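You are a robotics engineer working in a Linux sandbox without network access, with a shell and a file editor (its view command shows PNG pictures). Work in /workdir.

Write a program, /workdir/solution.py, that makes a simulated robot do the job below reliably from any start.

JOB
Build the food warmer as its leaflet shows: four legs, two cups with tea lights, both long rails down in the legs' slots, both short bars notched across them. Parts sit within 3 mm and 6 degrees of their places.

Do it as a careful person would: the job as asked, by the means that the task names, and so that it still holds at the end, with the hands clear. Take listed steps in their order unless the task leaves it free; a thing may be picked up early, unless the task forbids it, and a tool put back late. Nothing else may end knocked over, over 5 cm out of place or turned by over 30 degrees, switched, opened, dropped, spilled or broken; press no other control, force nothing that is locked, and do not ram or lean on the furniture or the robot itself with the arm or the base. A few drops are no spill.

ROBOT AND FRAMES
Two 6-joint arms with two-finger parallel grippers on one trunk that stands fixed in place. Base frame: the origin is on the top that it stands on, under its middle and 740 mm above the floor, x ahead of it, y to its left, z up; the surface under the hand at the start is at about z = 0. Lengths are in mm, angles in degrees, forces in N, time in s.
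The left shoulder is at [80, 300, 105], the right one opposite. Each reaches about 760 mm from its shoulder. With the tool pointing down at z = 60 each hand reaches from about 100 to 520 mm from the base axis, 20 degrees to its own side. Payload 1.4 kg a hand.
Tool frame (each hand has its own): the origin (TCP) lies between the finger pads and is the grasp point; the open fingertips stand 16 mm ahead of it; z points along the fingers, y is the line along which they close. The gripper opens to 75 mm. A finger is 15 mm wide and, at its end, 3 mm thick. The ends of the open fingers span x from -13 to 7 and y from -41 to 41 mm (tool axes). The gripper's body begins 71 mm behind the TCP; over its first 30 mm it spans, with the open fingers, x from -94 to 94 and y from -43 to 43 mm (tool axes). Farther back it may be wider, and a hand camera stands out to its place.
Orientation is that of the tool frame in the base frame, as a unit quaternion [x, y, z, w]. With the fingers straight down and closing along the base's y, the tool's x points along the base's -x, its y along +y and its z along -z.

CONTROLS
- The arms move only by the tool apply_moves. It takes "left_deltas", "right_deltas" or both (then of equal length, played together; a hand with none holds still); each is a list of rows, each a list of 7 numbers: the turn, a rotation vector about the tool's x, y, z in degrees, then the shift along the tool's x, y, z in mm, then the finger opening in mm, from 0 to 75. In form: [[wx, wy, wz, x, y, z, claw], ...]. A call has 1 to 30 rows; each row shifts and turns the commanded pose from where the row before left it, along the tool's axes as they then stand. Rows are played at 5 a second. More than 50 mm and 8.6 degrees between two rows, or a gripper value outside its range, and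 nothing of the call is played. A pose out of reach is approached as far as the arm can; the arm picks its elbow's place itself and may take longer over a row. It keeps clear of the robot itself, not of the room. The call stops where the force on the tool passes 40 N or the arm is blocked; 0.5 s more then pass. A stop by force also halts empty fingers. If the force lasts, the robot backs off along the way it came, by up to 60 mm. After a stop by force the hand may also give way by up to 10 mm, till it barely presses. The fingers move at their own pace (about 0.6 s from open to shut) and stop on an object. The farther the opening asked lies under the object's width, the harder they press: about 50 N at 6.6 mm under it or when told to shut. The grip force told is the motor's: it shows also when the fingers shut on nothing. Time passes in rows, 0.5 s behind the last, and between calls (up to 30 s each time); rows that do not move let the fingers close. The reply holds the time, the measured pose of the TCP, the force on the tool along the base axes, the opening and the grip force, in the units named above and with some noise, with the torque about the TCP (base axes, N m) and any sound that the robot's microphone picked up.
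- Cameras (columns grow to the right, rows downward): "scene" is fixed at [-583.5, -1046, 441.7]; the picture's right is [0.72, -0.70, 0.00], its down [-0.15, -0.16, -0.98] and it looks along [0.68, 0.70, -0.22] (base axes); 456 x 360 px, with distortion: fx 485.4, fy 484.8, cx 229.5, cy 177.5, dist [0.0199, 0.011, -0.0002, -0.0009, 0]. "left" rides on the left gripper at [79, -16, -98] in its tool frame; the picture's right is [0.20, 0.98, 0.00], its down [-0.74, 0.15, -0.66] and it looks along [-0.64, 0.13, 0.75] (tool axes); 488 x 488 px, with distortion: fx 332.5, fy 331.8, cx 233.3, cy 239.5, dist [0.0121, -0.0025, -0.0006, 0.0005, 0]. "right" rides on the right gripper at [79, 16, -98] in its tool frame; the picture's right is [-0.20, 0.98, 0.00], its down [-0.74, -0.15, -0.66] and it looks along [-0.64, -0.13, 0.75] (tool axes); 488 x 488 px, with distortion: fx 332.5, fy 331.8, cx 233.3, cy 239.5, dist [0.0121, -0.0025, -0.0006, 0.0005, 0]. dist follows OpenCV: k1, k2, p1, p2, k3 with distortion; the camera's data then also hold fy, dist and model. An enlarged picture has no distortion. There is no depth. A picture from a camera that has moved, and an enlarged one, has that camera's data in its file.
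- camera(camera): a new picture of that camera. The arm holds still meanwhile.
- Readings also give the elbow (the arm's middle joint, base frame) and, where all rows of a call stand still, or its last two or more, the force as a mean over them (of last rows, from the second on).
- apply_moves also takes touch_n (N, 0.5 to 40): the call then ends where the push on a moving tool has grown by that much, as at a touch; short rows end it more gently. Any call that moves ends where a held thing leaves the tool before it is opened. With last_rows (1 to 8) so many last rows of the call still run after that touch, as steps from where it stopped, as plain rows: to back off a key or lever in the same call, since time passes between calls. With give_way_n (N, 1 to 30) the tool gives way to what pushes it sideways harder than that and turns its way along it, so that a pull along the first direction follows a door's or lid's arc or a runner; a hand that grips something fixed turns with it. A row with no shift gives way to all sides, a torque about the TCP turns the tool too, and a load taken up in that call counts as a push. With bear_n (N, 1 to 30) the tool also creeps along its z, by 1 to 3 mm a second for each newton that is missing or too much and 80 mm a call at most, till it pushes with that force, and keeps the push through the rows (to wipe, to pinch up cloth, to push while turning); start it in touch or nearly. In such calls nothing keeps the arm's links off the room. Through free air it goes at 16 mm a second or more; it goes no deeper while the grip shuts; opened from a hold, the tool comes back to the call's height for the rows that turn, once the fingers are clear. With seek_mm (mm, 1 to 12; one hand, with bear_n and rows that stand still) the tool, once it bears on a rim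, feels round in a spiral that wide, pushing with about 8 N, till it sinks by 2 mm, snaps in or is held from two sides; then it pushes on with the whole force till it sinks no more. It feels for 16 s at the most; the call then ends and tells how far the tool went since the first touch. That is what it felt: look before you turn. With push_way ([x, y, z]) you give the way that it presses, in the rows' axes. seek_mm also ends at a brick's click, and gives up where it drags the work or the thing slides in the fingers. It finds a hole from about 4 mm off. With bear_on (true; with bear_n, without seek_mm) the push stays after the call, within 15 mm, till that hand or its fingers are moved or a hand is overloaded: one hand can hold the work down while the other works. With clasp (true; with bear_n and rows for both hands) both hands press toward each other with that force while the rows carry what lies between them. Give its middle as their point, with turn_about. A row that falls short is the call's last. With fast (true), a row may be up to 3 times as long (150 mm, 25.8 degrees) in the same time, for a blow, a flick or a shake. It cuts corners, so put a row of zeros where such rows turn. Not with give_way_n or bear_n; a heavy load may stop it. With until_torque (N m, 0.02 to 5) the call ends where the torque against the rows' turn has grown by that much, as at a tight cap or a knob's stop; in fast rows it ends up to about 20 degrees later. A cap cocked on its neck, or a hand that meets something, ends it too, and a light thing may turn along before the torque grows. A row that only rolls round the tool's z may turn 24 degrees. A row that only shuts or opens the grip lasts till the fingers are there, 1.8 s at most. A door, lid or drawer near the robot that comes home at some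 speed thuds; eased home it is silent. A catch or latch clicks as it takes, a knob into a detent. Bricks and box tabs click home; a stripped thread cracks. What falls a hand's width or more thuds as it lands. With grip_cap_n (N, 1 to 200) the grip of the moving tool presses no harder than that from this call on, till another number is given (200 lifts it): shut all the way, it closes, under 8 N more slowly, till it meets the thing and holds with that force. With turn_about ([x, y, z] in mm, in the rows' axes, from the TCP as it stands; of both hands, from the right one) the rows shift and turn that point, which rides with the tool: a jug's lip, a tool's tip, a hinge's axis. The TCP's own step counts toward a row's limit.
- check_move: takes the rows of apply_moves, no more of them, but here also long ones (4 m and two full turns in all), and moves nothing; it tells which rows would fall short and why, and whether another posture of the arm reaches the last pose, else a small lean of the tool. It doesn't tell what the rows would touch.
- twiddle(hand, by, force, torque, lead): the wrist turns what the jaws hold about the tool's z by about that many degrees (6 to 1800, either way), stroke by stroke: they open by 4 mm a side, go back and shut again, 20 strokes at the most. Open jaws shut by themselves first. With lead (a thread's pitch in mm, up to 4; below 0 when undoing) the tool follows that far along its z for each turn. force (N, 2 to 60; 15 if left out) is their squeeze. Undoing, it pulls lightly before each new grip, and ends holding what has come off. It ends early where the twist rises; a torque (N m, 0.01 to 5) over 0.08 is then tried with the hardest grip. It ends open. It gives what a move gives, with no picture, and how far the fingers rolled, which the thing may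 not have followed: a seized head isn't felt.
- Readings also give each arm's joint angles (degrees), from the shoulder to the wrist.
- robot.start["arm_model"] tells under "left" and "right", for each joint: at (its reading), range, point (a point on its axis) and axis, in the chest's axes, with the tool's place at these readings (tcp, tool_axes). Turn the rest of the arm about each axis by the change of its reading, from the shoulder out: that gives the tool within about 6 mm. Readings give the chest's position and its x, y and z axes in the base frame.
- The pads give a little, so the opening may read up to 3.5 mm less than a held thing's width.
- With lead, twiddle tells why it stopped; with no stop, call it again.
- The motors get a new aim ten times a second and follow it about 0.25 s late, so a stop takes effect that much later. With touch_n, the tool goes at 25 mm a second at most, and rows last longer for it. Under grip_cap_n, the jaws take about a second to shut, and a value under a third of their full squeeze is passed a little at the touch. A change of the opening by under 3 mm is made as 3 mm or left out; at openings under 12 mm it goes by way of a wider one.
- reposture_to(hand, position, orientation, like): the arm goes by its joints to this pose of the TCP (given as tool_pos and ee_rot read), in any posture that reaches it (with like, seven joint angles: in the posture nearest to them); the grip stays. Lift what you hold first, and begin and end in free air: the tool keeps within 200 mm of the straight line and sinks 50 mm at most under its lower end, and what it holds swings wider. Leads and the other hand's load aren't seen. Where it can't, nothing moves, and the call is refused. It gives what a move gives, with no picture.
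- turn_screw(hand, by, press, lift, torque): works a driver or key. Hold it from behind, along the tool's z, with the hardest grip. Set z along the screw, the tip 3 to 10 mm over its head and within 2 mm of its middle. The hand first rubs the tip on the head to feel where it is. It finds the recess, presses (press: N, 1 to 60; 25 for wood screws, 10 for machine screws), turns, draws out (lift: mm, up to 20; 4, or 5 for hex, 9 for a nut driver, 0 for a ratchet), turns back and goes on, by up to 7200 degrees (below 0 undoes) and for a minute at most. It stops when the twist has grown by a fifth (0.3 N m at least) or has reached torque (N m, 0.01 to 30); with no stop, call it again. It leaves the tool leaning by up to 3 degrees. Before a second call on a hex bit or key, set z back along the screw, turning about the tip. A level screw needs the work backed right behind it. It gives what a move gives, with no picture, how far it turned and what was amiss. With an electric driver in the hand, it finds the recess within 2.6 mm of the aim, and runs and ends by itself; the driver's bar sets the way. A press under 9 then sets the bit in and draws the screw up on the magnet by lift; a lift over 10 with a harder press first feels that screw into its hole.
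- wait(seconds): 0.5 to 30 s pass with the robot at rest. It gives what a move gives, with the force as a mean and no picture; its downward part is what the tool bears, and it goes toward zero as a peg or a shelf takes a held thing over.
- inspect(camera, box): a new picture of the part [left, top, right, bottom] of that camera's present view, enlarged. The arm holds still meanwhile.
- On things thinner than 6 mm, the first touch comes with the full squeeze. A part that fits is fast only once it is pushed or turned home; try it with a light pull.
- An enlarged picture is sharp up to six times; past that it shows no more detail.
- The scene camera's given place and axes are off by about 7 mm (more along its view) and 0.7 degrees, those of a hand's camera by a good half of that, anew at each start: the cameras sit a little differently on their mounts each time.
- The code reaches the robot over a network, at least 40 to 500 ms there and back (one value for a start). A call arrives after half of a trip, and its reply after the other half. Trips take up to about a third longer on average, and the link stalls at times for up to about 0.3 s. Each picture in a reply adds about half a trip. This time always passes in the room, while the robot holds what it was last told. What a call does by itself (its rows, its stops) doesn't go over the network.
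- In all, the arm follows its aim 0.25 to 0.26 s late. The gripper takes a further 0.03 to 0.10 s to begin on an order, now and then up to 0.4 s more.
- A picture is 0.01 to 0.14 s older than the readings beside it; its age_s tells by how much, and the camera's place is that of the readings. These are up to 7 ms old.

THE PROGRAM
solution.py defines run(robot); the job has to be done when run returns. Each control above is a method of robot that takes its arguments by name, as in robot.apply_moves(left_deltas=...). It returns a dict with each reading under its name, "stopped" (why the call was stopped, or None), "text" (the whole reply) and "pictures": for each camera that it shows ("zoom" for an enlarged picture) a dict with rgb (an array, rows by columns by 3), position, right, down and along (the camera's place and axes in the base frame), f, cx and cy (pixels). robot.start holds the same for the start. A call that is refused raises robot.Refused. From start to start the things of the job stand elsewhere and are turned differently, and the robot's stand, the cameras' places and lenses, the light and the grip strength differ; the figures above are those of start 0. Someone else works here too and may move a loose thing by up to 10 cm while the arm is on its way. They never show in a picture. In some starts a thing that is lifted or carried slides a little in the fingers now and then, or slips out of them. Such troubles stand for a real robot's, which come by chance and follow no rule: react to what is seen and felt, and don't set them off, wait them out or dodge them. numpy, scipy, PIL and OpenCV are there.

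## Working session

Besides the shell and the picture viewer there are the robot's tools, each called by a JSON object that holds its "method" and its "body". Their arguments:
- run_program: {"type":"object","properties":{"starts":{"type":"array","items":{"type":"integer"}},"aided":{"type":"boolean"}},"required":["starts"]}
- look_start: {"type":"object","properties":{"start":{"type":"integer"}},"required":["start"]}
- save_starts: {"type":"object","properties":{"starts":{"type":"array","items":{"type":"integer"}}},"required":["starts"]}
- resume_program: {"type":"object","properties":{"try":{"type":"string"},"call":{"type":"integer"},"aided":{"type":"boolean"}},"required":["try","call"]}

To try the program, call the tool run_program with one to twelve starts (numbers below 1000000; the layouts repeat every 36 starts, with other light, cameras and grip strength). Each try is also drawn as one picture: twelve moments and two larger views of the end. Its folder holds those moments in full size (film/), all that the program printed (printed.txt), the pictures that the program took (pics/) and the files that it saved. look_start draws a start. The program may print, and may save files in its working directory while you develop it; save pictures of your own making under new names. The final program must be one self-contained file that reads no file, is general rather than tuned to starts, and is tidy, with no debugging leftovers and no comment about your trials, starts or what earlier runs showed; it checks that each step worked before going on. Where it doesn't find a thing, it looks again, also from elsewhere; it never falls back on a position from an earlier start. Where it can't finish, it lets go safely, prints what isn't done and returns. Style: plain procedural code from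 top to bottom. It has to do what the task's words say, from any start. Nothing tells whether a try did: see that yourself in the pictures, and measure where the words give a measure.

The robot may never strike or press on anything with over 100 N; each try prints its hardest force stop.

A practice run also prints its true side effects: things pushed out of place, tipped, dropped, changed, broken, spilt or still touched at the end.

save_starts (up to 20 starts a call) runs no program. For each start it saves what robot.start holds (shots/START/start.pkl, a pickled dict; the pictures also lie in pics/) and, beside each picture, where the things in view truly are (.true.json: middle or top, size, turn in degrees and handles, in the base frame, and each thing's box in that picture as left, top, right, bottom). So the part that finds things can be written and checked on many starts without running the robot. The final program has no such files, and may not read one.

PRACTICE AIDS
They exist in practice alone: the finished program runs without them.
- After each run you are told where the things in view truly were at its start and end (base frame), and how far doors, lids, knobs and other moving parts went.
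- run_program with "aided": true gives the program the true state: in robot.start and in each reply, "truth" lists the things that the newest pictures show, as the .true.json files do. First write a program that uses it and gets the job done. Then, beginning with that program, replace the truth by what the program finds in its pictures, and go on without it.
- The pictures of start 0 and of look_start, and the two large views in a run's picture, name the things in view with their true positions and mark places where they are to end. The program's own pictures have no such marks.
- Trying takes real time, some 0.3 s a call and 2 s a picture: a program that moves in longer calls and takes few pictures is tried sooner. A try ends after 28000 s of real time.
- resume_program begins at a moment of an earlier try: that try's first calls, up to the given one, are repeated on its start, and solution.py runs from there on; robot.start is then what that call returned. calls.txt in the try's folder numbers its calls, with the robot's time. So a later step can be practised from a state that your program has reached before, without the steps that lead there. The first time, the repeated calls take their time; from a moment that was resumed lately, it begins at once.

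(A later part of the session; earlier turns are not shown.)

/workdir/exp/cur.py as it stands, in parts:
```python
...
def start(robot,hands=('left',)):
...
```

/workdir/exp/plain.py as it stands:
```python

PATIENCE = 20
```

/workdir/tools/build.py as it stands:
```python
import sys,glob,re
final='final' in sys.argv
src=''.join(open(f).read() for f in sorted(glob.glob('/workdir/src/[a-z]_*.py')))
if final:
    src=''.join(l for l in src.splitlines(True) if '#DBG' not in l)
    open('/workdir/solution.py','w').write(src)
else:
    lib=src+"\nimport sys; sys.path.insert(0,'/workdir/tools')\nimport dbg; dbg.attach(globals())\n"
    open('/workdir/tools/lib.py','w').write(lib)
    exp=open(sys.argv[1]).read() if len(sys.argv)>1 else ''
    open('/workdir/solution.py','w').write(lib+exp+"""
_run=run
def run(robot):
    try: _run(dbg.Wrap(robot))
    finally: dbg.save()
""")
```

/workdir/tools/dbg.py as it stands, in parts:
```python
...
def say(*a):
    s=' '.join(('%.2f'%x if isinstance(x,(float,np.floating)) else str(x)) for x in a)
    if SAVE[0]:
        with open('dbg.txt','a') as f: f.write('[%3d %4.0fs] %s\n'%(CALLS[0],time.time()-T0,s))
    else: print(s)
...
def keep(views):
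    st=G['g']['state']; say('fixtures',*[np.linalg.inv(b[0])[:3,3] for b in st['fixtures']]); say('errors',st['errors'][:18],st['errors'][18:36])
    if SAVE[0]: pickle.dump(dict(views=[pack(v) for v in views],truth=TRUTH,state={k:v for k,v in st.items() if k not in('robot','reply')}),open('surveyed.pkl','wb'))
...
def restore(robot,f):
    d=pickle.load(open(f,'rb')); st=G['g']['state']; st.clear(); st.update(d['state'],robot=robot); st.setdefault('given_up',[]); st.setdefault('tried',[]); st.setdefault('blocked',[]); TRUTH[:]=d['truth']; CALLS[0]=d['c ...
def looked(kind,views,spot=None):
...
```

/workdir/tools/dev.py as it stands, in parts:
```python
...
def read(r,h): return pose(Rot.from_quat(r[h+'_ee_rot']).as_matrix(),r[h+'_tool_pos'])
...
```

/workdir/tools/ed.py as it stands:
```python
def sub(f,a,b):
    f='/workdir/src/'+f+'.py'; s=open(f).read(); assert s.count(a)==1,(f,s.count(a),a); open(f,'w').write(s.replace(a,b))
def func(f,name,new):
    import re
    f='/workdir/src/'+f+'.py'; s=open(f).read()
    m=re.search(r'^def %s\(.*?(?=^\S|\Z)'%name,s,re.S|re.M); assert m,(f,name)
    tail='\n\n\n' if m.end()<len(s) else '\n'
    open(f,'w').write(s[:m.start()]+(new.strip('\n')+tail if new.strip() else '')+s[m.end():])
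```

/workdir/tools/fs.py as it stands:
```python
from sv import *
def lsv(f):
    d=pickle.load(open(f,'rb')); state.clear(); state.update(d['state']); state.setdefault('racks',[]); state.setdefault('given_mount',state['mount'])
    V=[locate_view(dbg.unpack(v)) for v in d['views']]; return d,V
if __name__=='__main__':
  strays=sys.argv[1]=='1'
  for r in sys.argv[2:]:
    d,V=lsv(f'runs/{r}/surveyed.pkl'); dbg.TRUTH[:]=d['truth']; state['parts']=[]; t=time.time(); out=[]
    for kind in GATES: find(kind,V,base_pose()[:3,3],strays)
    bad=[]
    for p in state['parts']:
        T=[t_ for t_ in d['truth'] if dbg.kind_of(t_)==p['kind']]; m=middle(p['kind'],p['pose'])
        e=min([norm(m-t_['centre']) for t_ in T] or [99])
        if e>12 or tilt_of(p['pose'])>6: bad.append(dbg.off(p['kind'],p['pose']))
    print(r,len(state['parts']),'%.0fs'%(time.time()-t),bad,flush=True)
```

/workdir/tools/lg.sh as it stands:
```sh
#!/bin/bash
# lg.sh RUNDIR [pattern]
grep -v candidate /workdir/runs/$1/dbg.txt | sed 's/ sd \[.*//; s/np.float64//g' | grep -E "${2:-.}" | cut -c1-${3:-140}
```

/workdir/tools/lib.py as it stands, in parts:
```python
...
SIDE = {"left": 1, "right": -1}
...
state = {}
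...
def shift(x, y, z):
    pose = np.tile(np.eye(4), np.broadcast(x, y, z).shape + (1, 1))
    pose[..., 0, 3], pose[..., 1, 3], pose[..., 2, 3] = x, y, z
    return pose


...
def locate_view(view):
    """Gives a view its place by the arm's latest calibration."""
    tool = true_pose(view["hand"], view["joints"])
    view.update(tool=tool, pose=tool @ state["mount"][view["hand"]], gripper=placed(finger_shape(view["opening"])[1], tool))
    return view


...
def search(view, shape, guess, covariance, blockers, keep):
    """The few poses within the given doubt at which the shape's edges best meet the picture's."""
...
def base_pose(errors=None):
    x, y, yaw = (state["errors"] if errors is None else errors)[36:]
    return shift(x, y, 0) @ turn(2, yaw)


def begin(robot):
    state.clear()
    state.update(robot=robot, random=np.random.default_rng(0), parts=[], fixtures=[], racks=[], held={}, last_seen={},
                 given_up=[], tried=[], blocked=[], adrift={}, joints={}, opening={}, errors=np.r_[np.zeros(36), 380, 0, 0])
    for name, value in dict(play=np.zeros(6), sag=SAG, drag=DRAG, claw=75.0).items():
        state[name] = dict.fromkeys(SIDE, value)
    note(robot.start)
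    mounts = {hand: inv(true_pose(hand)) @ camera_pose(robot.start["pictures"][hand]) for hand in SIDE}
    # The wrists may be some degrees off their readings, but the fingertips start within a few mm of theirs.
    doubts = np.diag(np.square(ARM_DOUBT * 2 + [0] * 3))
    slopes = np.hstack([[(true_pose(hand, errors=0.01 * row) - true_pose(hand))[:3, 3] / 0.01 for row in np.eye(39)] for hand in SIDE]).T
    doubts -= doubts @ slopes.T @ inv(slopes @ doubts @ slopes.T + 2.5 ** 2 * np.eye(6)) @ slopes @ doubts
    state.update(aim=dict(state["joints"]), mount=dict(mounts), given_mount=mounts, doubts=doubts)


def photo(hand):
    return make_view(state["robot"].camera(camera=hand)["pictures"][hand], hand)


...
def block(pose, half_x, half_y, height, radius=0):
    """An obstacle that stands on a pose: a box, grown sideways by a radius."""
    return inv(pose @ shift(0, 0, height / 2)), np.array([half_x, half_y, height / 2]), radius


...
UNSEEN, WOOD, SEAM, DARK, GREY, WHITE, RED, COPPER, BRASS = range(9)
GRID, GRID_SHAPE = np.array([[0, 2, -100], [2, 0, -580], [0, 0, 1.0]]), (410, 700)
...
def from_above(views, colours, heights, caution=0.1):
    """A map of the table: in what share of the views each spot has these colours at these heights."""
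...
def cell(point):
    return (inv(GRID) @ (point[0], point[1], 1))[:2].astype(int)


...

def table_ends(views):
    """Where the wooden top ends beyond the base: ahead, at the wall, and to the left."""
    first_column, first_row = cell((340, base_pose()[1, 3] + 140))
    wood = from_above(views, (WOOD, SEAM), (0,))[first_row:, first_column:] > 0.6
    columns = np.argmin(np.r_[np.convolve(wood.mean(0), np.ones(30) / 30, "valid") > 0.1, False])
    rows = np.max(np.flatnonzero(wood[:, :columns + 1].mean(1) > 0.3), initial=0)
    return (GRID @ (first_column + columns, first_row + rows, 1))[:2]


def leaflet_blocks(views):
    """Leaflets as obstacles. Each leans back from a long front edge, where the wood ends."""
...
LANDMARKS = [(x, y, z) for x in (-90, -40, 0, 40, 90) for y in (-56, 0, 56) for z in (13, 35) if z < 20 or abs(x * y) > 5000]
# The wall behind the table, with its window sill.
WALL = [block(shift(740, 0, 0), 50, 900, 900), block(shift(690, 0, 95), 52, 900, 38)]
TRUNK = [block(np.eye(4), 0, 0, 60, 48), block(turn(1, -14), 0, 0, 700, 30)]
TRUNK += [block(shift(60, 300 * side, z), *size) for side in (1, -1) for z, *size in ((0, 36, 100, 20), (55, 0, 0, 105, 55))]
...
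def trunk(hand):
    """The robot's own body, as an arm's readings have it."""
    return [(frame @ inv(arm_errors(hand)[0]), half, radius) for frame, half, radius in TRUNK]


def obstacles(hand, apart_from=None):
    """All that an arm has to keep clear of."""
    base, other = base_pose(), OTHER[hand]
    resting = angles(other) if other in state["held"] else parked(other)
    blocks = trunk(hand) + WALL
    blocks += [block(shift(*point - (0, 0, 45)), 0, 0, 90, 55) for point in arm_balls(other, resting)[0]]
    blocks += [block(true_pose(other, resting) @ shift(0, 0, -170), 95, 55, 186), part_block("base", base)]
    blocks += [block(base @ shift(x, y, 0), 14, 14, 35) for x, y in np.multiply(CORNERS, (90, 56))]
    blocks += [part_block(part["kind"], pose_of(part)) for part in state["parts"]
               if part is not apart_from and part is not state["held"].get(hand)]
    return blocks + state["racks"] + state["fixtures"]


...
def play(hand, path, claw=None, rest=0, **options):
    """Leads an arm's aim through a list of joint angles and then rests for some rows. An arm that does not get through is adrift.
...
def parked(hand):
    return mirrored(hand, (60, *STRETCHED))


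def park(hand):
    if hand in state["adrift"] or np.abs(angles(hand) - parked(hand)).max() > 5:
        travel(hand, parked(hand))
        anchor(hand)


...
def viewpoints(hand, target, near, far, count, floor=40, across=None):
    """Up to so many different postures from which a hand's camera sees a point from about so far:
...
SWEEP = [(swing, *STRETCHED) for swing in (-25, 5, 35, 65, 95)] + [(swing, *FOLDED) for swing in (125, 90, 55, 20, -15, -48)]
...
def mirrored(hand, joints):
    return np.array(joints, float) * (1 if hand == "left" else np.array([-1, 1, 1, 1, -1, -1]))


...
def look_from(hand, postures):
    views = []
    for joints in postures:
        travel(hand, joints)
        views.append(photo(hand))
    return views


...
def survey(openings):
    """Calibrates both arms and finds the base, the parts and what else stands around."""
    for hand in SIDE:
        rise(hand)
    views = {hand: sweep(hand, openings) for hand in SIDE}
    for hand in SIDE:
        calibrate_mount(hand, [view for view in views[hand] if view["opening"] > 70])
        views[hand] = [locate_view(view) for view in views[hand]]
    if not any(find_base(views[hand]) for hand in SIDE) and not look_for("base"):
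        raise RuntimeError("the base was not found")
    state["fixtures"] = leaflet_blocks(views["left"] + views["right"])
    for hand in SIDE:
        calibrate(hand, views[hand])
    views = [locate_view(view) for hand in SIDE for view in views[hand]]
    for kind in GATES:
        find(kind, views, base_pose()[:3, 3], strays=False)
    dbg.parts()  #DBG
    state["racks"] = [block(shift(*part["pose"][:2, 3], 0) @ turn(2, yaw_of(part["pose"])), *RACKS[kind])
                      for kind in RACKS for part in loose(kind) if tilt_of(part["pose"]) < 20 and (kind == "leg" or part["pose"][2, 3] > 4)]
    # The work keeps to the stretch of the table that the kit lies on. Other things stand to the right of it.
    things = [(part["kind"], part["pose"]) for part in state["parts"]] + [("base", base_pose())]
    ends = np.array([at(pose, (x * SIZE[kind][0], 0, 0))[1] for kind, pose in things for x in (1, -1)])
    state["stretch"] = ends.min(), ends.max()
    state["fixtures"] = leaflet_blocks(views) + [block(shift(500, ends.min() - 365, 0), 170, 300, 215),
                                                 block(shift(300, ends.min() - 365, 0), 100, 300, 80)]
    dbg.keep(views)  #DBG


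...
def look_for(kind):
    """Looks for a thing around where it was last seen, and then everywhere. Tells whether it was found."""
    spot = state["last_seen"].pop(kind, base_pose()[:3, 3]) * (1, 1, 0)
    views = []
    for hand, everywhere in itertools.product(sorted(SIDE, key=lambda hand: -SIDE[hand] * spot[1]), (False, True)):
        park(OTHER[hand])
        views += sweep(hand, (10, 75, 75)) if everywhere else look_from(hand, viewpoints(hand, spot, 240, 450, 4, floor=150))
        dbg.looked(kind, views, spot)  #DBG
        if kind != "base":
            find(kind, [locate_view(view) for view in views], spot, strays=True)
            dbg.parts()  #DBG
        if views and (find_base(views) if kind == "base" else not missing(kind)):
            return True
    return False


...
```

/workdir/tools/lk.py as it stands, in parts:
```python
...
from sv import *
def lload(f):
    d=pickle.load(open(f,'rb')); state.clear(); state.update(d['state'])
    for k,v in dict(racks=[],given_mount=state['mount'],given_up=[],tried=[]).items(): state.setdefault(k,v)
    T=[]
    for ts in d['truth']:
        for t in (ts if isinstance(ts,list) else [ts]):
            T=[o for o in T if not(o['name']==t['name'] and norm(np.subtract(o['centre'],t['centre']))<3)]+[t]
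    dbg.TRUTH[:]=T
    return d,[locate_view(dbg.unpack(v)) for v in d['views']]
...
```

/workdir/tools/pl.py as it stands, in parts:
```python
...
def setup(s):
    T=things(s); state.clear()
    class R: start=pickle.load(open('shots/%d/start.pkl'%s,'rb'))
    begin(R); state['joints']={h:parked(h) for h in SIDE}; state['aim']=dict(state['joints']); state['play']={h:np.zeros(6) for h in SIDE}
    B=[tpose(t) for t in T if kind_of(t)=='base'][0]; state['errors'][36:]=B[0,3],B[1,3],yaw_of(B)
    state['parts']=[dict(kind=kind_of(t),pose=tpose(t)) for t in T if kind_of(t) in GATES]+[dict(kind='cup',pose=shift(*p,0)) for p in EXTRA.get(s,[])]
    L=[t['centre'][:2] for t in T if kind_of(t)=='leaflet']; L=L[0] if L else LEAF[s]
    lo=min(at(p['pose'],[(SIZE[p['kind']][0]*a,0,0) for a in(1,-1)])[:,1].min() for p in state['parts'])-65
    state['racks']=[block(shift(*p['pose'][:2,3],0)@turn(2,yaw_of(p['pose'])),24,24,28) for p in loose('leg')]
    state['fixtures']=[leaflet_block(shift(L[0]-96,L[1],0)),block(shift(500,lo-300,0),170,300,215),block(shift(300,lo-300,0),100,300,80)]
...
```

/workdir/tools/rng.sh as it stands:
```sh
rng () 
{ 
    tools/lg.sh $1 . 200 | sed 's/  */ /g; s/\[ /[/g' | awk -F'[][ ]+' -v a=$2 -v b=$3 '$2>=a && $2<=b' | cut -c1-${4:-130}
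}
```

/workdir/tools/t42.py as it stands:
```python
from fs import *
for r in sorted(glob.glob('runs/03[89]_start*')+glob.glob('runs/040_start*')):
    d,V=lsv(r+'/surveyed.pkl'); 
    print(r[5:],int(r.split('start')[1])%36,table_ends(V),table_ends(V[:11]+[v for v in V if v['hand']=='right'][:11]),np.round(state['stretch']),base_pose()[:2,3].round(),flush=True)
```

```bash
cd /workdir && cat > /tmp/e2.py <<'E'
import sys; sys.path.insert(0,'/workdir/tools')
from ed import *
func('f_find','table_ends','''
def table_ends(views):
    """Where the wooden top ends: ahead, at the wall, and to the left of the base."""
    wood = from_above(views, (WOOD, SEAM), (0,)) > 0.6
    column, row = cell((340, base_pose()[1, 3] + 140))
    column += np.argmax(np.convolve(wood[row:, column:].mean(0), np.ones(30))[29:] < 3) + 6
    return (GRID @ (column, np.max(np.flatnonzero(wood.mean(1) > 0.15), initial=row), 1))[:2]
''')
sub('g_plan','''# The wall behind the table, with its window sill.
WALL = [block(shift(740, 0, 0), 50, 900, 900), block(shift(690, 0, 95), 52, 900, 38)]
''','')
sub('g_plan','''def obstacles(hand, apart_from=None):''','''def wall():
    """The wall behind the table, with its window sill."""
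    x = state["table_ends"][0] - 5
    return [block(shift(x + 50, 0, 0), 50, 900, 900), block(shift(x, 0, 95), 52, 900, 38)]


def obstacles(hand, apart_from=None):''')
sub('g_plan','trunk(hand) + WALL','trunk(hand) + wall()')
sub('i_look','''    state["fixtures"] = leaflet_blocks(views["left"] + views["right"])
''','''    swept = views["left"] + views["right"]
    state.update(fixtures=leaflet_blocks(swept), table_ends=table_ends(swept))
''')
sub('d_arm','''                 given_up=[], tried=[], blocked=[], adrift={}, joints={}, opening={}, errors=np.r_[np.zeros(36), 380, 0, 0])''',
'''                 given_up=[], tried=[], blocked=[], adrift={}, joints={}, opening={}, table_ends=(640, 800),
                 errors=np.r_[np.zeros(36), 380, 0, 0])''')
func('i_look','sweep','''
def sweep(hand, openings, span=1):
    """Pictures from high above of all that lies around an arm. The fingers hide other spots as their opening
    and the span of the swing change."""
    park(hand)
    views = []
    for (swing, *posture), claw in zip(SWEEP, itertools.cycle(openings)):
        play(hand, [mirrored(hand, (span * swing, *posture))], None if hand in state["held"] else claw, rest=3)
        views.append(photo(hand))
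    play(hand, [parked(hand)])
    return views
''')
sub('i_look','''        views += sweep(hand, (10, 75, 75)) if everywhere else look_from(hand, viewpoints(hand, spot, 240, 450, 4, floor=150))
''','''        if everywhere:
            views += sweep(hand, state["random"].permutation([10, 10, 75]), state["random"].uniform(0.8, 1))
        else:
            views += look_from(hand, viewpoints(hand, spot, 240, 450, 4, floor=150))
''')
E
python /tmp/e2.py && python tools/build.py exp/plain.py && python tools/t42.py | awk '{print $2,$3,$4,$5,$6}' | paste - - - 
```

```text
0 [694. 420.] [692. 420.]	1 [694. 420.] [694. 420.]	2 [696. 522.] [696. 522.]
3 [696. 420.] [696. 420.]	4 [696. 714.] [696. 714.]	5 [694. 520.] [694. 520.]
6 [694. 422.] [694. 422.]	7 [694. 420.] [694. 420.]	8 [692. 420.] [692. 420.]
9 [696. 522.] [696. 522.]	10 [694. 420.] [694. 422.]	11 [694. 626.] [694. 626.]
12 [692. 420.] [692. 420.]	13 [646. 368.] [646. 368.]	14 [694. 424.] [694. 424.]
15 [694. 522.] [694. 522.]	16 [696. 422.] [696. 422.]	17 [694. 420.] [694. 422.]
18 [694. 418.] [696. 420.]	19 [694. 422.] [694. 422.]	20 [694. 624.] [694. 624.]
21 [694. 522.] [694. 522.]	22 [644. 772.] [644. 772.]	23 [696. 420.] [696. 420.]
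24 [694. 522.] [694. 524.]	25 [694. 422.] [692. 422.]	26 [696. 520.] [692. 520.]
27 [696. 420.] [696. 422.]	28 [694. 422.] [694. 422.]	29 [696. 422.] [696. 422.]
30 [692. 618.] [692. 618.]	31 [650. 564.] [650. 564.]	32 [690. 826.] [690. 826.]
33 [694. 420.] [694. 420.]	34 [694. 522.] [694. 522.]	35 [696. 424.] [696. 424.]
```

```bash
cd /workdir && cat > /tmp/e3.py <<'E'
import sys; sys.path.insert(0,'/workdir/tools')
from ed import *
sub('i_look','''    swept = views["left"] + views["right"]
    state.update(fixtures=leaflet_blocks(swept), table_ends=table_ends(swept))
''','''    state["fixtures"] = leaflet_blocks(views["left"] + views["right"])
''')
sub('i_look','''    views = [locate_view(view) for hand in SIDE for view in views[hand]]
''','''    views = [locate_view(view) for hand in SIDE for view in views[hand]]
    state["table_ends"] = table_ends(views)
''')
sub('i_look','permutation([10, 10, 75])','permutation([10, 75, 75])')
E
python /tmp/e3.py && python tools/build.py exp/plain.py
python - <<'E'
import re
for f in ('/workdir/tools/lk.py',):
    s=open(f).read()
    s=s.replace("    T=[]\n","    if 'table_ends' not in state: state['table_ends']=ends_for(f)\n    T=[]\n",1)
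    s=s.replace("def lload(f):","""LEFT={2:520,5:520,9:520,15:520,21:520,24:520,26:520,34:520,4:714,11:624,20:624,30:620,13:368,22:772,31:564,32:826}
def ends_for(f):
    n=int(__import__('re').search(r'start(\\d+)',f).group(1))%36
    return (646 if n in(13,22,31) else 694, LEFT.get(n,420))
def lload(f):""",1)
    open(f,'w').write(s)
s=open('/workdir/tools/fs.py').read()
s=s.replace("; return d,V","; state.setdefault('table_ends',table_ends(V)); return d,V")
open('/workdir/tools/fs.py','w').write(s)
s=open('/workdir/tools/pl.py').read()
s=s.replace("    state['racks']=[block","    state['table_ends']=(646 if s in(13,22,31) else 694,800)\n    state['racks']=[block")
open('/workdir/tools/pl.py','w').write(s)
s=open('/workdir/tools/dbg.py').read()
s=s.replace("st.setdefault('blocked',[]);","st.setdefault('blocked',[]); st.setdefault('table_ends',(694,800));")
s=s.replace("say('errors',","say('table',st['table_ends']); say('errors',")
open('/workdir/tools/dbg.py','w').write(s)
E
ls runs/*/looked_*.pkl | wc -l; (timeout 550 python tools/lk.py light,cup "040_*" > /tmp/lk1.txt 2>&1 &) ; timeout 550 python tools/pl.py > /tmp/pl1.txt; cat /tmp/pl1.txt
```

```text
233
0 far346 vp[6, 6] cuR5 cuL5 liL6 liL6 leL5 leL3 leL3 leL3 raL4 raR4 baR4 baL3 2s
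1 far339 vp[6, 6] cuL5 cuR5 liL7 liL6 leL14 leL5 leL3 leL3 raL3 raR6 baL5 baR4 2s
2 far412 vp[3, 6] cuL5 cuL5 liL6 liL8 leL4 leL3 leL3 leL3 raL5 raL5 baL3 baR3 2s
3 far383 vp[6, 6] cuL5 cuL5 liL6 liL7 leL4 leL3 leL3 leL3 raR4 raR3 baL3 baR4 2s
4 far373 vp[0, 6] cuL5 cuL7 liL6 liL6 leL4 leL4 leL4 leL3 raL11 raL6 baL4 baL5 1s
5 far333 vp[6, 6] cuL5 cuL6 liL6 liL6 leL4 leL3 leL3 leL3 raL3 raR3 baL3 baL4 1s
6 far313 vp[6, 6] cuR5 cuL6 liR6 liL6 leL4 leL3 leL3 leL3 raR3 raR-19 baL3 baR4 5s
7 far311 vp[6, 6] cuL5 cuR5 liR6 liL6 leL5 leL3 leL3 leL3 raR4 raR4 baL3 baR4 2s
8 far389 vp[6, 6] cuL5 cuL5 liL6 liL8 leL5 leL3 leL3 leL2 raL3 raR5 baL3 baR3 2s
9 far320 vp[6, 6] cuL5 cuL5 liL6 liL7 leL4 leL4 leL4 leL3 raR3 raL4 baL4 baL8 2s
10 far351 vp[6, 6] cuL6 cuL6 liR6 liL6 leL4 leL4 leL3 leL3 raR7 raR4 baR4 baL11 2s
11 far395 vp[6, 6] cuL5 cuL5 liL6 liL6 leL4 leL4 leL3 leL2 raL3 raL3 baL6 baL11 1s
12 far340 vp[6, 6] cuL5 cuR6 liL6 liL6 leL4 leL3 leL3 leL2 raR3 raR5 baL5 baL11 2s
13 far334 vp[6, 6] cuL6 cuL10 liL7 liR10 leL6 leL3 leL3 leL3 raR4 raL6 baR5 baR4 2s
14 far300 vp[6, 6] cuL5 cuL5 liR6 liL6 leL4 leL3 leL3 leL3 raR5 raR-21 baR4 baL4 3s
15 far387 vp[6, 6] cuL5 cuL5 liL6 liL6 leL4 leL3 leL3 leL3 raR5 raR3 baL3 baL11 2s
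16 far365 vp[6, 6] cuL5 cuL5 liL6 liL6 leL4 leL3 leL3 leL3 raR3 raR4 baR4 baR4 2s
17 far321 vp[6, 6] cuL5 cuL5 liL7 liL7 leL16 leL5 leL3 leL3 raR12 raR3 baL10 baR4 10s
18 far365 vp[6, 6] cuL5 cuL6 liL6 liL6 leL7 leL4 leL3 leL2 raR7 raR4 baL4 baR5 2s
19 far329 vp[6, 6] cuL5 cuL15 liL6 liL6 leL4 leL3 leL3 leL2 raR5 raR4 baL4 baR4 2s
20 far378 vp[6, 6] cuL5 cuL8 liL6 liL6 leL4 leL4 leL2 leL3 raL5 raL5 baL9 baL4 1s
21 far371 vp[6, 6] cuL5 cuL5 liL6 liL6 leL4 leL4 leL4 leL6 raL4 raR4 baL3 baR3 2s
22 far410 vp[6, 6] cuL5 cuL13 liL6 liL9 leL4 leL3 leL3 leL3 raL4 raL5 baL4 baL4 1s
23 far366 vp[6, 6] cuL5 cuL8 liR6 liL6 leL4 leL3 leL3 leL2 raR5 raL6 baR4 baR4 2s
24 far408 vp[6, 6] cuL5 cuL11 liL6 liL6 leL4 leL4 leL3 leL3 raL3 raL6 baL10 baL4 1s
25 far345 vp[6, 6] cuL5 cuL6 liL6 liL6 leL5 leL3 leL3 leL2 raL3 raR5 baR5 baR4 2s
26 far508 vp[6, 6] cuL6 cuL8 liL7 liL6 leL25 leL9 leL3 leL3 raL4 raR-19 baL19 baL6 29s
27 far344 vp[6, 6] cuL5 cuL5 liL6 liL6 leL5 leL4 leL3 leL2 raL3 raR9 baL8 baR5 2s
28 far393 vp[6, 6] cuL5 cup:NONE liL6 light:NONE leL5 leL3 leL3 leL3 raR5 raR5 baR6 baL-28 2s
29 far377 vp[6, 6] cuR5 cuL5 liL6 liL6 leL5 leL3 leL3 leL3 raL4 raR4 baR5 baR4 2s
30 far344 vp[6, 6] cuL5 cuL5 liL6 liL6 leL4 leL4 leL2 leL3 raL3 raL3 baL5 baL6 2s
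31 far419 vp[6, 6] cuL5 cuL5 liL6 liL6 leL4 leL3 leL3 leL4 raL3 raL18 baL4 baL4 10s
32 far329 vp[6, 6] cuL6 cuL5 liL6 liL6 leL4 leL4 leL4 leL3 raL4 raL10 baL4 baL4 2s
33 far322 vp[6, 6] cuL5 cuL9 liL6 liL7 leL4 leL3 leL3 leL2 raL7 raR5 baL4 baR4 2s
34 far328 vp[6, 6] cuL5 cuL5 liL6 liL17 leL4 leL3 leL3 leL3 raL3 raR3 baL3 baL7 2s
35 far384 vp[6, 6] cuL5 cup:NONE liL6 liL6 leL4 leL4 leL3 leL3 raR6 raR6 baR4 baL7 2s
```

```bash
cd /workdir && sleep 200; cat /tmp/lk1.txt | cut -c1-170; ls runs/*/looked_*.pkl | cut -d/ -f2 | cut -d_ -f1 | uniq -c | tr '\n' ' '
```

```text
040_start132/0100 4 29s ['cup(276,245) e[ 0.  2. -4.] y0 t0'] TRUE [253 157  10]t0 [276 243  10]t0
040_start133/0102 4 28s ['cup(580,256) e[-0.  1. -3.] y0 t1'] TRUE [515 276  10]t0 [580 255  10]t0
040_start134/0227 11 11s ['light(162,171) e[-1.  3. -9.] y0 t7'] TRUE [163 168  12]t0
040_start135/0132 4 33s ['cup(326,169) e[ 1.  2. -3.] y0 t0'] TRUE [441  51  33]t1 [331 250  10]t0 [325 167  10]t0
040_start139/0092 4 1s [] TRUE [-10 456  10]t0 [460 226  10]t0
040_start139/0117 15 6s [] TRUE [-10 456  10]t0 [460 226  10]t0
040_start139/0126 19 3s [] TRUE [-10 456  10]t0 [460 226  10]t0
040_start139/0151 30 8s [] TRUE [-10 456  10]t0 [460 226  10]t0
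040_start139/0193 4 1s [] TRUE [460 226  10]t0 [334 164  67]t1 [335 165  31]t0 [-10 456  10]t0
040_start139/0219 15 2s [] TRUE [-10 456  10]t0
040_start139/0228 19 2s [] TRUE [-10 456  10]t0
040_start139/0253 30 3s [] TRUE [-10 456  10]t0
040_start139/0261 4 1s [] TRUE [-10 456  10]t0
040_start139/0287 15 2s [] TRUE [-10 456  10]t0
040_start139/0296 19 4s ['cup(-82,65) e[ -72. -391.   40.] y0 t34'] TRUE [-10 456  10]t0
040_start139/0321 30 7s ['cup(-105,64) e[ -95. -392.   34.] y0 t12'] TRUE [-10 456  10]t0
040_start139/0329 4 1s [] TRUE [-10 456  10]t0
040_start139/0355 15 3s [] TRUE [-10 456  10]t0
040_start139/0363 19 2s [] TRUE [-10 456  10]t0
040_start139/0388 30 3s [] TRUE [-10 456  10]t0
040_start139/0396 4 8s ['cup(-14,463) e[-4.  7. -7.] y0 t0'] TRUE [-10 456  10]t0
040_start139/0457 11 17s ['light(183,325) e[ 3. -2. -7.] y0 t8'] TRUE [180 327  12]t0
040_start142/0218 11 8s ['light(159,298) e[-2. -1. -5.] y0 t2'] TRUE [156 297  12]t0 [161 299  12]t0
040_start142/0230 4 2s ['light(435,514) e[274. 215.  40.] y0 t106'] TRUE [161 299  12]t0
040_start142/0241 4 4s ['light(690,436) e[348. 345. -15.] y0 t112'] TRUE [161 299  12]t0
040_start142/0251 4 14s ['light(657,389) e[315. 298.  15.] y0 t143'] TRUE [161 299  12]t0
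040_start142/0260 4 14s ['light(675,470) e[333. 379. -10.] y0 t49'] TRUE [161 299  12]t0
040_start142/0269 4 15s ['light(679,296) e[337. 205.  -2.] y0 t35'] TRUE [161 299  12]t0
040_start142/0294 15 12s ['light(160,297) e[-1. -2. -4.] y0 t5'] TRUE [161 299  12]t0
     20 023      13 024      27 026      22 027       8 028      46 030      14 033      21 034      14 035       2 036       4 037       2 038       8 039      32 040 
```

```bash
cd /workdir && tools/lg.sh 039_start123 "TROUBLE|CK|jobs|clearing|PASSED|CHECK (rail|bar)|PUT|SLID|gripped|detours" 170 | sed -n '/placed 8/,$p' | head -70
```

```text
[385 1225s] CK 385 placed 8 held []
[385 1225s] jobs rail [('right', 8, (4.6)), ('right', 9, (2.9))]
[400 1276s] gripped rail 5.20
[401 1281s] CK 401 placed 8 held [('right', 'rail')]
[422 1371s] PASSED rail 14 height 0.21 [ 1.11 -0.5  -0.54 -0.53 -0.48  0.1 ]
[430 1399s] CHECK rail 0.75 [ 0.18  0.79 -0.41  0.92 -0.   -0.07] free 0.76 [  0.2    1.04  -0.67  -0.3   -1.27 179.71]
[430 1399s] CK 430 placed 9 held []
[430 1399s] jobs rail [('right', 9, (2.9))]
[441 1432s] gripped rail 5.20
[442 1436s] CK 442 placed 9 held [('right', 'rail')]
[457 1502s] PASSED rail 14 height -1.40 [ 1.04 -0.72 -1.64  0.18 -0.16 -0.  ]
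[464 1546s] CHECK rail 0.77 [-0.18  0.39  0.09  0.99 -0.03 -0.15] free 0.77 [-0.19  0.42  0.06  1.02 -0.1  -0.22]
[464 1546s] CK 464 placed 10 held []
[464 1546s] jobs bar [('left', 10, (2.9)), ('left', 11, (2.8))]
[477 1620s] gripped bar 5.50
[478 1628s] CK 478 placed 10 held [('left', 'bar')]
[479 1632s] TROUBLE the left arm did not get through: stopped in row 5 (left hand): the held thing left the tool; the commanded pose is now the measured one
[479 1632s] CK 479 placed 10 held [('left', 'bar')]
[484 1656s] CK 484 placed 10 held []
[493 1737s] jobs bar [('right', 10, (6.3)), ('left', 11, (7.6))]
[502 1822s] TROUBLE the left arm did not get through: it fell short
[502 1822s] CK 502 placed 10 held []
[505 1837s] jobs bar [('right', 10, (5.3)), ('left', 11, (11.4))]
[517 1888s] gripped bar 5.50
[518 1897s] CK 518 placed 10 held [('left', 'bar')]
[519 1903s] TROUBLE the left arm did not get through: stopped in row 6 (left hand): the held thing left the tool; the commanded pose is now the measured one
[519 1903s] CK 519 placed 10 held [('left', 'bar')]
[524 1923s] CK 524 placed 10 held []
[547 2035s] jobs bar []
[547 2039s] detours bar [('right', (22.1))]
[561 2140s] BLOCKED right
[562 2143s] gripped bar 23.10
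[563 2149s] CK 563 placed 10 held [('right', 'bar')]
[576 2230s] gripped bar 5.50
[583 2270s] CK 583 placed 10 held [('left', 'bar')]
[605 2394s] PASSED bar 24 height 10.66 [-3.43  0.28 10.63  0.62 -0.03 -0.82]
[623 2490s] PASSED bar 11.60 height 11.39 [-2.7   0.54 11.34 -0.01 -0.05 -0.79]
[646 2581s] PASSED bar 11.60 height 11.50 [-2.53  0.7  11.33  0.47 -0.15 -1.04]
[656 2617s] BLOCKED left
[663 2641s] BLOCKED left
[669 2664s] BLOCKED left
[671 2671s] TROUBLE a bar does not go in
[671 2671s] CK 671 placed 10 held [('left', 'bar')]
[690 2739s] PASSED bar 24 height 12.36 [-4.45  0.13 12.33  0.06  0.03 -0.99]
[706 2797s] PASSED bar 11.60 height 12.23 [-4.3  -0.51 11.67  0.09 -0.5  -0.58]
[723 2854s] PASSED bar 11.60 height 11.48 [-7.11  0.09 11.26  0.06 -0.2  -0.91]
[723 2854s] TROUBLE a bar does not go in
[723 2854s] CK 723 placed 10 held [('left', 'bar')]
[745 2927s] PASSED bar 24 height 11.27 [-1.47  2.26 11.21  0.27  0.05 -1.49]
[755 2967s] PASSED bar 11.60 height -0.03 [-0.32  0.53 -0.25  0.11  0.2  -0.27]
[762 2990s] CHECK bar 0.83 [ 0.09 -1.91  0.19 -1.82 -0.05 -0.52] free 0.84 [  0.04  -1.9    0.23  -0.25   2.95 179.54]
[762 2990s] CK 762 placed 11 held []
[762 2990s] jobs bar []
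[762 2992s] detours bar [('right', (19.0))]
[777 3031s] gripped bar 23.10
[778 3034s] CK 778 placed 11 held [('right', 'bar')]
[795 3089s] gripped bar 5.20
[802 3112s] CK 802 placed 11 held [('left', 'bar')]
[822 3166s] PASSED bar 24 height -0.25 [-0.17  0.73 -0.47 -0.18  0.2   0.01]
[829 3191s] CHECK bar 0.86 [-0.07 -0.76  0.37 -1.93 -0.08 -0.34] free 0.87 [ -0.1   -0.7    0.5   -0.25   3.17 179.68]
```

```bash
cd /workdir && source tools/rng.sh; rng 039_start123 583 762 150 | grep -v "^\[[^]]*\] fit" | head -120
```

```text
[583 2270s] CK 583 placed 10 held [('left', 'bar')]
[583 2270s] travel left gap 30 0 1 0 [-38.16 9.87 -7.36 66.3 16.46 -33.21]
[586 2282s] ENDS bar 0.13 0.79 0.66 [-5.95 0. 0.03 -0.02 -0.08 0.01]
[587 2293s] settle 0 [-0.08 -0.07 -0.42 -0.01 0.02 -0.01]
[588 2296s] settle 1 [-0.05 -0.44 -0.31 -0.01 0.1 -0.03]
[590 2303s] ENDS bar 0.13 0.83 0.66 [-7.22 0. 0.01 -0.01 -0.15 0.03]
[590 2304s] hover [-0.18 0.52 0.27 -0.04 0.11 -0.17]
[591 2315s] stroke [0.01 0.33 20.55 -0.48 -0.4 -0.13]
[592 2320s] down 0 [0.27 0.23 12.7 -0.04 0.01 0.09]
[593 2325s] down 0 [-0.46 0.42 10.31 0.03 0.15 0.04]
[594 2331s] down 1 [-0.67 0.54 9.98 0.22 0.25 -0.01]
[595 2337s] down 2 [-0.35 0.75 11.26 1.09 1.55 -0.04]
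[596 2343s] down 0 [-2.64 0.75 10.35 0.53 0.48 -0.07]
[597 2349s] down 1 [-2.7 1.11 9.97 0.4 0.66 -0.09]
[598 2355s] down 2 [-2.47 0.61 10.91 0.79 1.56 0.16]
[599 2361s] down 3 [-3.37 1.03 10.01 0.67 0.73 0.01]
[600 2367s] down 4 [-2.82 0.87 9.56 0.16 1.07 1.06]
[601 2373s] down 5 [-3.58 0.88 9.27 0.36 1.2 1.17]
[602 2379s] down 6 [-3.72 1.2 9.94 1.45 1.31 -0.8 ]
[603 2386s] down 7 [-3.66 1.32 10.12 0.49 1.31 -1.08]
[605 2392s] ENDS bar 0.33 0.85 0.55 [-12.02 0.02 0.19 -0.1 -0.09 -0.01]
[605 2394s] PASSED bar 24 height 10.66 [-3.43 0.28 10.63 0.62 -0.03 -0.82]
[610 2424s] settle 4 [0.17 -0.34 -0.55 -0.17 0.83 -0.16]
[612 2430s] ENDS bar 0.31 0.83 0.58 [-11.39 0.03 0.19 -0.09 -0.1 0. ]
[612 2431s] hover [-0.05 0.51 0.08 0.16 -0.81 -0.06]
[613 2445s] stroke [-0.52 1.01 11.89 0.27 -1.01 -0.12]
[614 2448s] stroke [-0.62 1.39 11.65 0.22 -1.07 -0.16]
[615 2453s] down 1 [-0.6 0.89 11.93 0.81 0.48 -0.17]
[616 2458s] down 2 [-0.96 1.08 10.64 0.38 0.86 -0.16]
[617 2463s] down 3 [-4.65 0.74 10.35 0.65 0.82 -0.2 ]
[618 2468s] down 4 [-4.36 0.92 10.18 0.19 1.31 0.62]
[619 2473s] down 5 [-4.39 0.27 9.73 0.23 1.23 0.91]
[620 2478s] down 6 [-4.18 0.48 10.42 1.26 1.29 -0.61]
[621 2483s] down 7 [-4.42 0.92 10.35 0.07 1.29 -0.82]
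[623 2488s] ENDS bar 0.26 0.85 0.54 [-12.74 0.1 0.49 -0.11 0.22 -0.08]
[623 2490s] PASSED bar 11.60 height 11.39 [-2.7 0.54 11.34 -0.01 -0.05 -0.79]
[630 2521s] settle 6 [0.64 -0.2 0.21 0.32 0.63 0.5 ]
[632 2526s] ENDS bar 0.25 0.81 0.54 [-11.1 0.05 0.27 -0.08 0.03 -0.02]
[632 2527s] hover [-1.07 0.28 -0.36 -0.23 -0.72 -0.68]
[633 2537s] stroke [-1.5 0.57 11.82 -0.47 -0.86 -0.57]
[634 2540s] stroke [-1.51 0.65 11.71 -0.48 -0.87 -0.58]
[635 2544s] down 1 [-1.27 0.44 12.11 0.5 0.49 -0.36]
[636 2547s] down 2 [-1.19 0.84 12.37 0.39 1.43 -0.34]
[637 2550s] down 0 [-2.37 0.59 11.01 0.31 0.25 -0.36]
[638 2554s] down 1 [-2.54 0.96 10.06 0.13 0.85 -0.45]
[639 2558s] down 2 [-1.34 0.76 11.63 0.83 1.44 -0.3 ]
[640 2562s] down 3 [-3.29 1.17 10.81 0.45 0.72 -0.13]
[641 2565s] down 4 [-2.74 1.01 10.71 -0.15 1.22 0.69]
[642 2568s] down 5 [-3.1 0.93 10.36 0.24 1.01 0.99]
[643 2571s] down 6 [-3.59 0.89 10.98 1.14 1.44 -0.98]
[644 2575s] down 7 [-2.97 1.84 10.89 0.63 1.08 -1.25]
[646 2581s] PASSED bar 11.60 height 11.50 [-2.53 0.7 11.33 0.47 -0.15 -1.04]
[649 2596s] settle 2 [0.03 0.37 0.3 -0.03 0.88 0.01]
[651 2600s] ENDS bar 0.22 0.81 0.88 [10.94 0.01 0.02 -0.01 -0.04 0.01]
[651 2601s] hover [12.9 0.44 -0.19 0.06 -1.07 -0.24]
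[656 2617s] BLOCKED left
[656 2617s] settle 4 [-1.83 0.57 0.01 -0.23 0.06 -0.11]
[658 2622s] ENDS bar 0.30 0.88 0.86 [8.77 0.01 0.09 -0.04 0.15 -0.05]
[658 2623s] hover [2.9 -0.05 -0.42 0.29 0.47 -0.28]
[663 2641s] BLOCKED left
[663 2641s] settle 4 [-1.66 -0.01 0.13 -0.2 -0.55 0.19]
[665 2646s] ENDS bar 0.32 0.87 0.85 [9.28 0.01 0.06 -0.02 0.17 -0.05]
[665 2648s] hover [4.2 -0.84 -0.42 0.34 1.44 -0.8 ]
[669 2664s] BLOCKED left
[669 2664s] settle 3 [-3.44 0.72 0.54 -0.6 -1.28 0.07]
[671 2668s] ENDS bar 0.30 0.87 0.84 [9.9 0.02 0.14 -0.04 0.21 -0.05]
[671 2671s] hover [4.14 -0.92 -0.66 0.78 1.72 -0.22]
[671 2671s] TROUBLE a bar does not go in
[671 2671s] CK 671 placed 10 held [('left', 'bar')]
[671 2671s] travel left gap 30 4 1 0 [-37.94 9.31 -4.92 61.02 18.48 -32.07]
[675 2686s] ENDS bar 0.24 0.87 0.84 [9.45 0.01 0.05 -0.01 0.18 -0.05]
[676 2694s] settle 0 [-0.21 -0.64 -0.33 -0.01 -0.06 0. ]
[677 2696s] settle 1 [-0.14 -0.55 0.05 0.26 -0.51 -0.06]
[679 2700s] ENDS bar 0.30 0.87 0.83 [9.75 0. 0.01 -0.01 0.03 -0.02]
[679 2702s] hover [-0.28 0.85 -0.53 -0.32 0.71 -0.01]
[680 2708s] stroke [-0.03 0.84 18.76 -1.38 0.15 -0.28]
[681 2710s] down 0 [0.92 0.4 12.89 0.21 -0.1 -0.18]
[682 2713s] down 1 [-1.76 0.64 11.69 0.27 0.55 0.12]
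[683 2717s] down 2 [0.38 1.13 12.46 0.7 1.23 -0.06]
[684 2720s] down 3 [-3.4 0.72 11.96 0.53 0.27 -0.41]
[685 2723s] down 4 [-3.55 0.72 10.79 -0.27 1.23 0.71]
[686 2726s] down 5 [-3.94 0.66 11.39 1.05 1.2 1. ]
[687 2729s] down 6 [-5.05 0.16 10.77 0.92 1.11 -1.27]
[688 2733s] down 7 [-4.51 0.12 10.73 0.01 1.75 -1.28]
[690 2737s] ENDS bar 0.31 0.86 0.85 [8.15 0.02 0.13 -0.06 0.19 -0.06]
[690 2739s] PASSED bar 24 height 12.36 [-4.45 0.13 12.33 0.06 0.03 -0.99]
[693 2753s] settle 2 [0.26 0.02 0.18 0.02 -0. 0.18]
[695 2758s] ENDS bar 0.37 0.87 0.85 [8.97 0.02 0.09 -0.04 0.12 -0.04]
[695 2759s] hover [0.3 0.17 -0.6 -0.11 -0.09 -0.34]
[696 2765s] stroke [0.24 0.19 10.94 -0.43 -0.09 -0.27]
[697 2767s] stroke [0.24 0.19 10.94 -0.43 -0.09 -0.27]
[698 2770s] down 1 [0.15 0.04 11.19 0.75 0.17 -0.16]
[699 2774s] down 2 [0.1 0.8 10.33 0.01 0.93 -0.24]
[700 2779s] down 3 [-6.85 0.71 10.29 0.88 0.76 -0.37]
[701 2782s] down 4 [-5.72 -0.47 10.09 -0.33 1.58 1.2 ]
[702 2785s] down 5 [-3.82 -0.96 10.8 0.6 0.97 1.36]
[703 2788s] down 6 [-4.07 -1.44 10.45 1.14 1.01 -1.05]
[704 2791s] down 7 [-3.52 -0.44 10.36 -0.08 1.26 -0.69]
[706 2796s] ENDS bar 0.45 0.86 0.86 [-4.22 -0.02 -0.08 0.02 -0.09 0.03]
[706 2797s] PASSED bar 11.60 height 12.23 [-4.3 -0.51 11.67 0.09 -0.5 -0.58]
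[710 2811s] settle 3 [0.53 0.18 0.41 0.17 0.4 -0.12]
[712 2816s] ENDS bar 0.49 0.85 0.85 [-3.88 -0.03 -0.13 0.04 -0.13 0.05]
[712 2817s] hover [0.79 -0.06 -0.75 -0.25 0.02 -0.03]
[713 2824s] stroke [1.01 0.31 10.92 -0.68 0.01 -0.1 ]
[714 2826s] stroke [1.15 0.5 10.92 -0.69 0.03 -0.13]
[715 2829s] down 1 [0.55 0.34 11.25 0.88 0.28 0.07]
[716 2832s] down 2 [0.88 0.82 10.02 0.34 0.86 -0.04]
[717 2835s] down 3 [-4.88 0.51 10.07 0.72 0.76 -0.29]
[718 2838s] down 4 [-4.27 0.07 10.19 -0.07 1.49 1.04]
[719 2842s] down 5 [-4.01 -0.12 9.49 0.54 1.04 1.4 ]
[720 2845s] down 6 [-4.37 0.85 10.36 1.77 1.37 -0.76]
[721 2848s] down 7 [-3.69 1.21 9.91 -0.13 1.38 -1.16]
[723 2853s] ENDS bar 0.60 0.86 0.86 [-3.88 -0.02 -0.06 0.01 -0.1 0.03]
[723 2854s] PASSED bar 11.60 height 11.48 [-7.11 0.09 11.26 0.06 -0.2 -0.91]
[723 2854s] TROUBLE a bar does not go in
[723 2854s] CK 723 placed 10 held [('left', 'bar')]
[723 2854s] travel left gap 30 4 1 0 [-40.36 4.32 2.51 54.66 22.46 -32.77]
[731 2884s] settle 0 [-0.23 -0.39 -0.41 -0.04 0.08 0.07]
[732 2885s] settle 1 [0.4 0.24 -0.44 0.15 -0.06 -0.15]
[734 2891s] hover [-0.91 -0.13 -0.31 -0.09 0.21 0.42]
```

```bash
cd /workdir && grep -h "fit [0-9]* ends" runs/03[89]_*/dbg.txt runs/040_*/dbg.txt | awk '{for(i=1;i<=NF;i++) if($i=="share") print int($(i+1)*10)/10}' | sort | uniq -c; grep -c ENDS runs/03[89]_*/dbg.txt runs/040_*/dbg.txt | grep -v ":0" | tr '\n' ' '; grep -n "ENDS" -B3 -A8 src/b_models.py | tail -40; grep ENDS runs/03[89]_*/dbg.txt runs/040_*/dbg.txt | grep -v start123 | cut -c6-120 | head -30
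```

```text
      1 0
      3 0.1
      5 0.2
     10 0.3
     16 0.4
    113 0.5
    243 0.6
    163 0.7
      6 0.8
runs/039_start120/dbg.txt:1 runs/039_start123/dbg.txt:22 runs/040_start142/dbg.txt:1 105-               bar=bar_shape()).items()}
106-# The foot of a held leg counts several times over, since it has to meet the socket.
107-HELD_SHAPES = dict(SHAPES, leg=(np.r_[SHAPES["leg"][0], 3 * square(8.78, 2)], SHAPES["leg"][1]))
108:ENDS = {kind: (edges[np.abs(edges[:, 3] - edges[:, 0]) < 4], solids) for kind, (edges, solids) in SHAPES.items() if kind in ("rail", "bar")}
039_start120/dbg.txt:[509 1738s] ENDS bar 0.55 0.79 0.86 [-6.15  0.08  0.95 -0.07  0.15 -0.02]
040_start142/dbg.txt:[654 2553s] ENDS bar 0.39 0.82 0.66 [10.14  0.03 -0.29  0.03  0.56  0.03]
```

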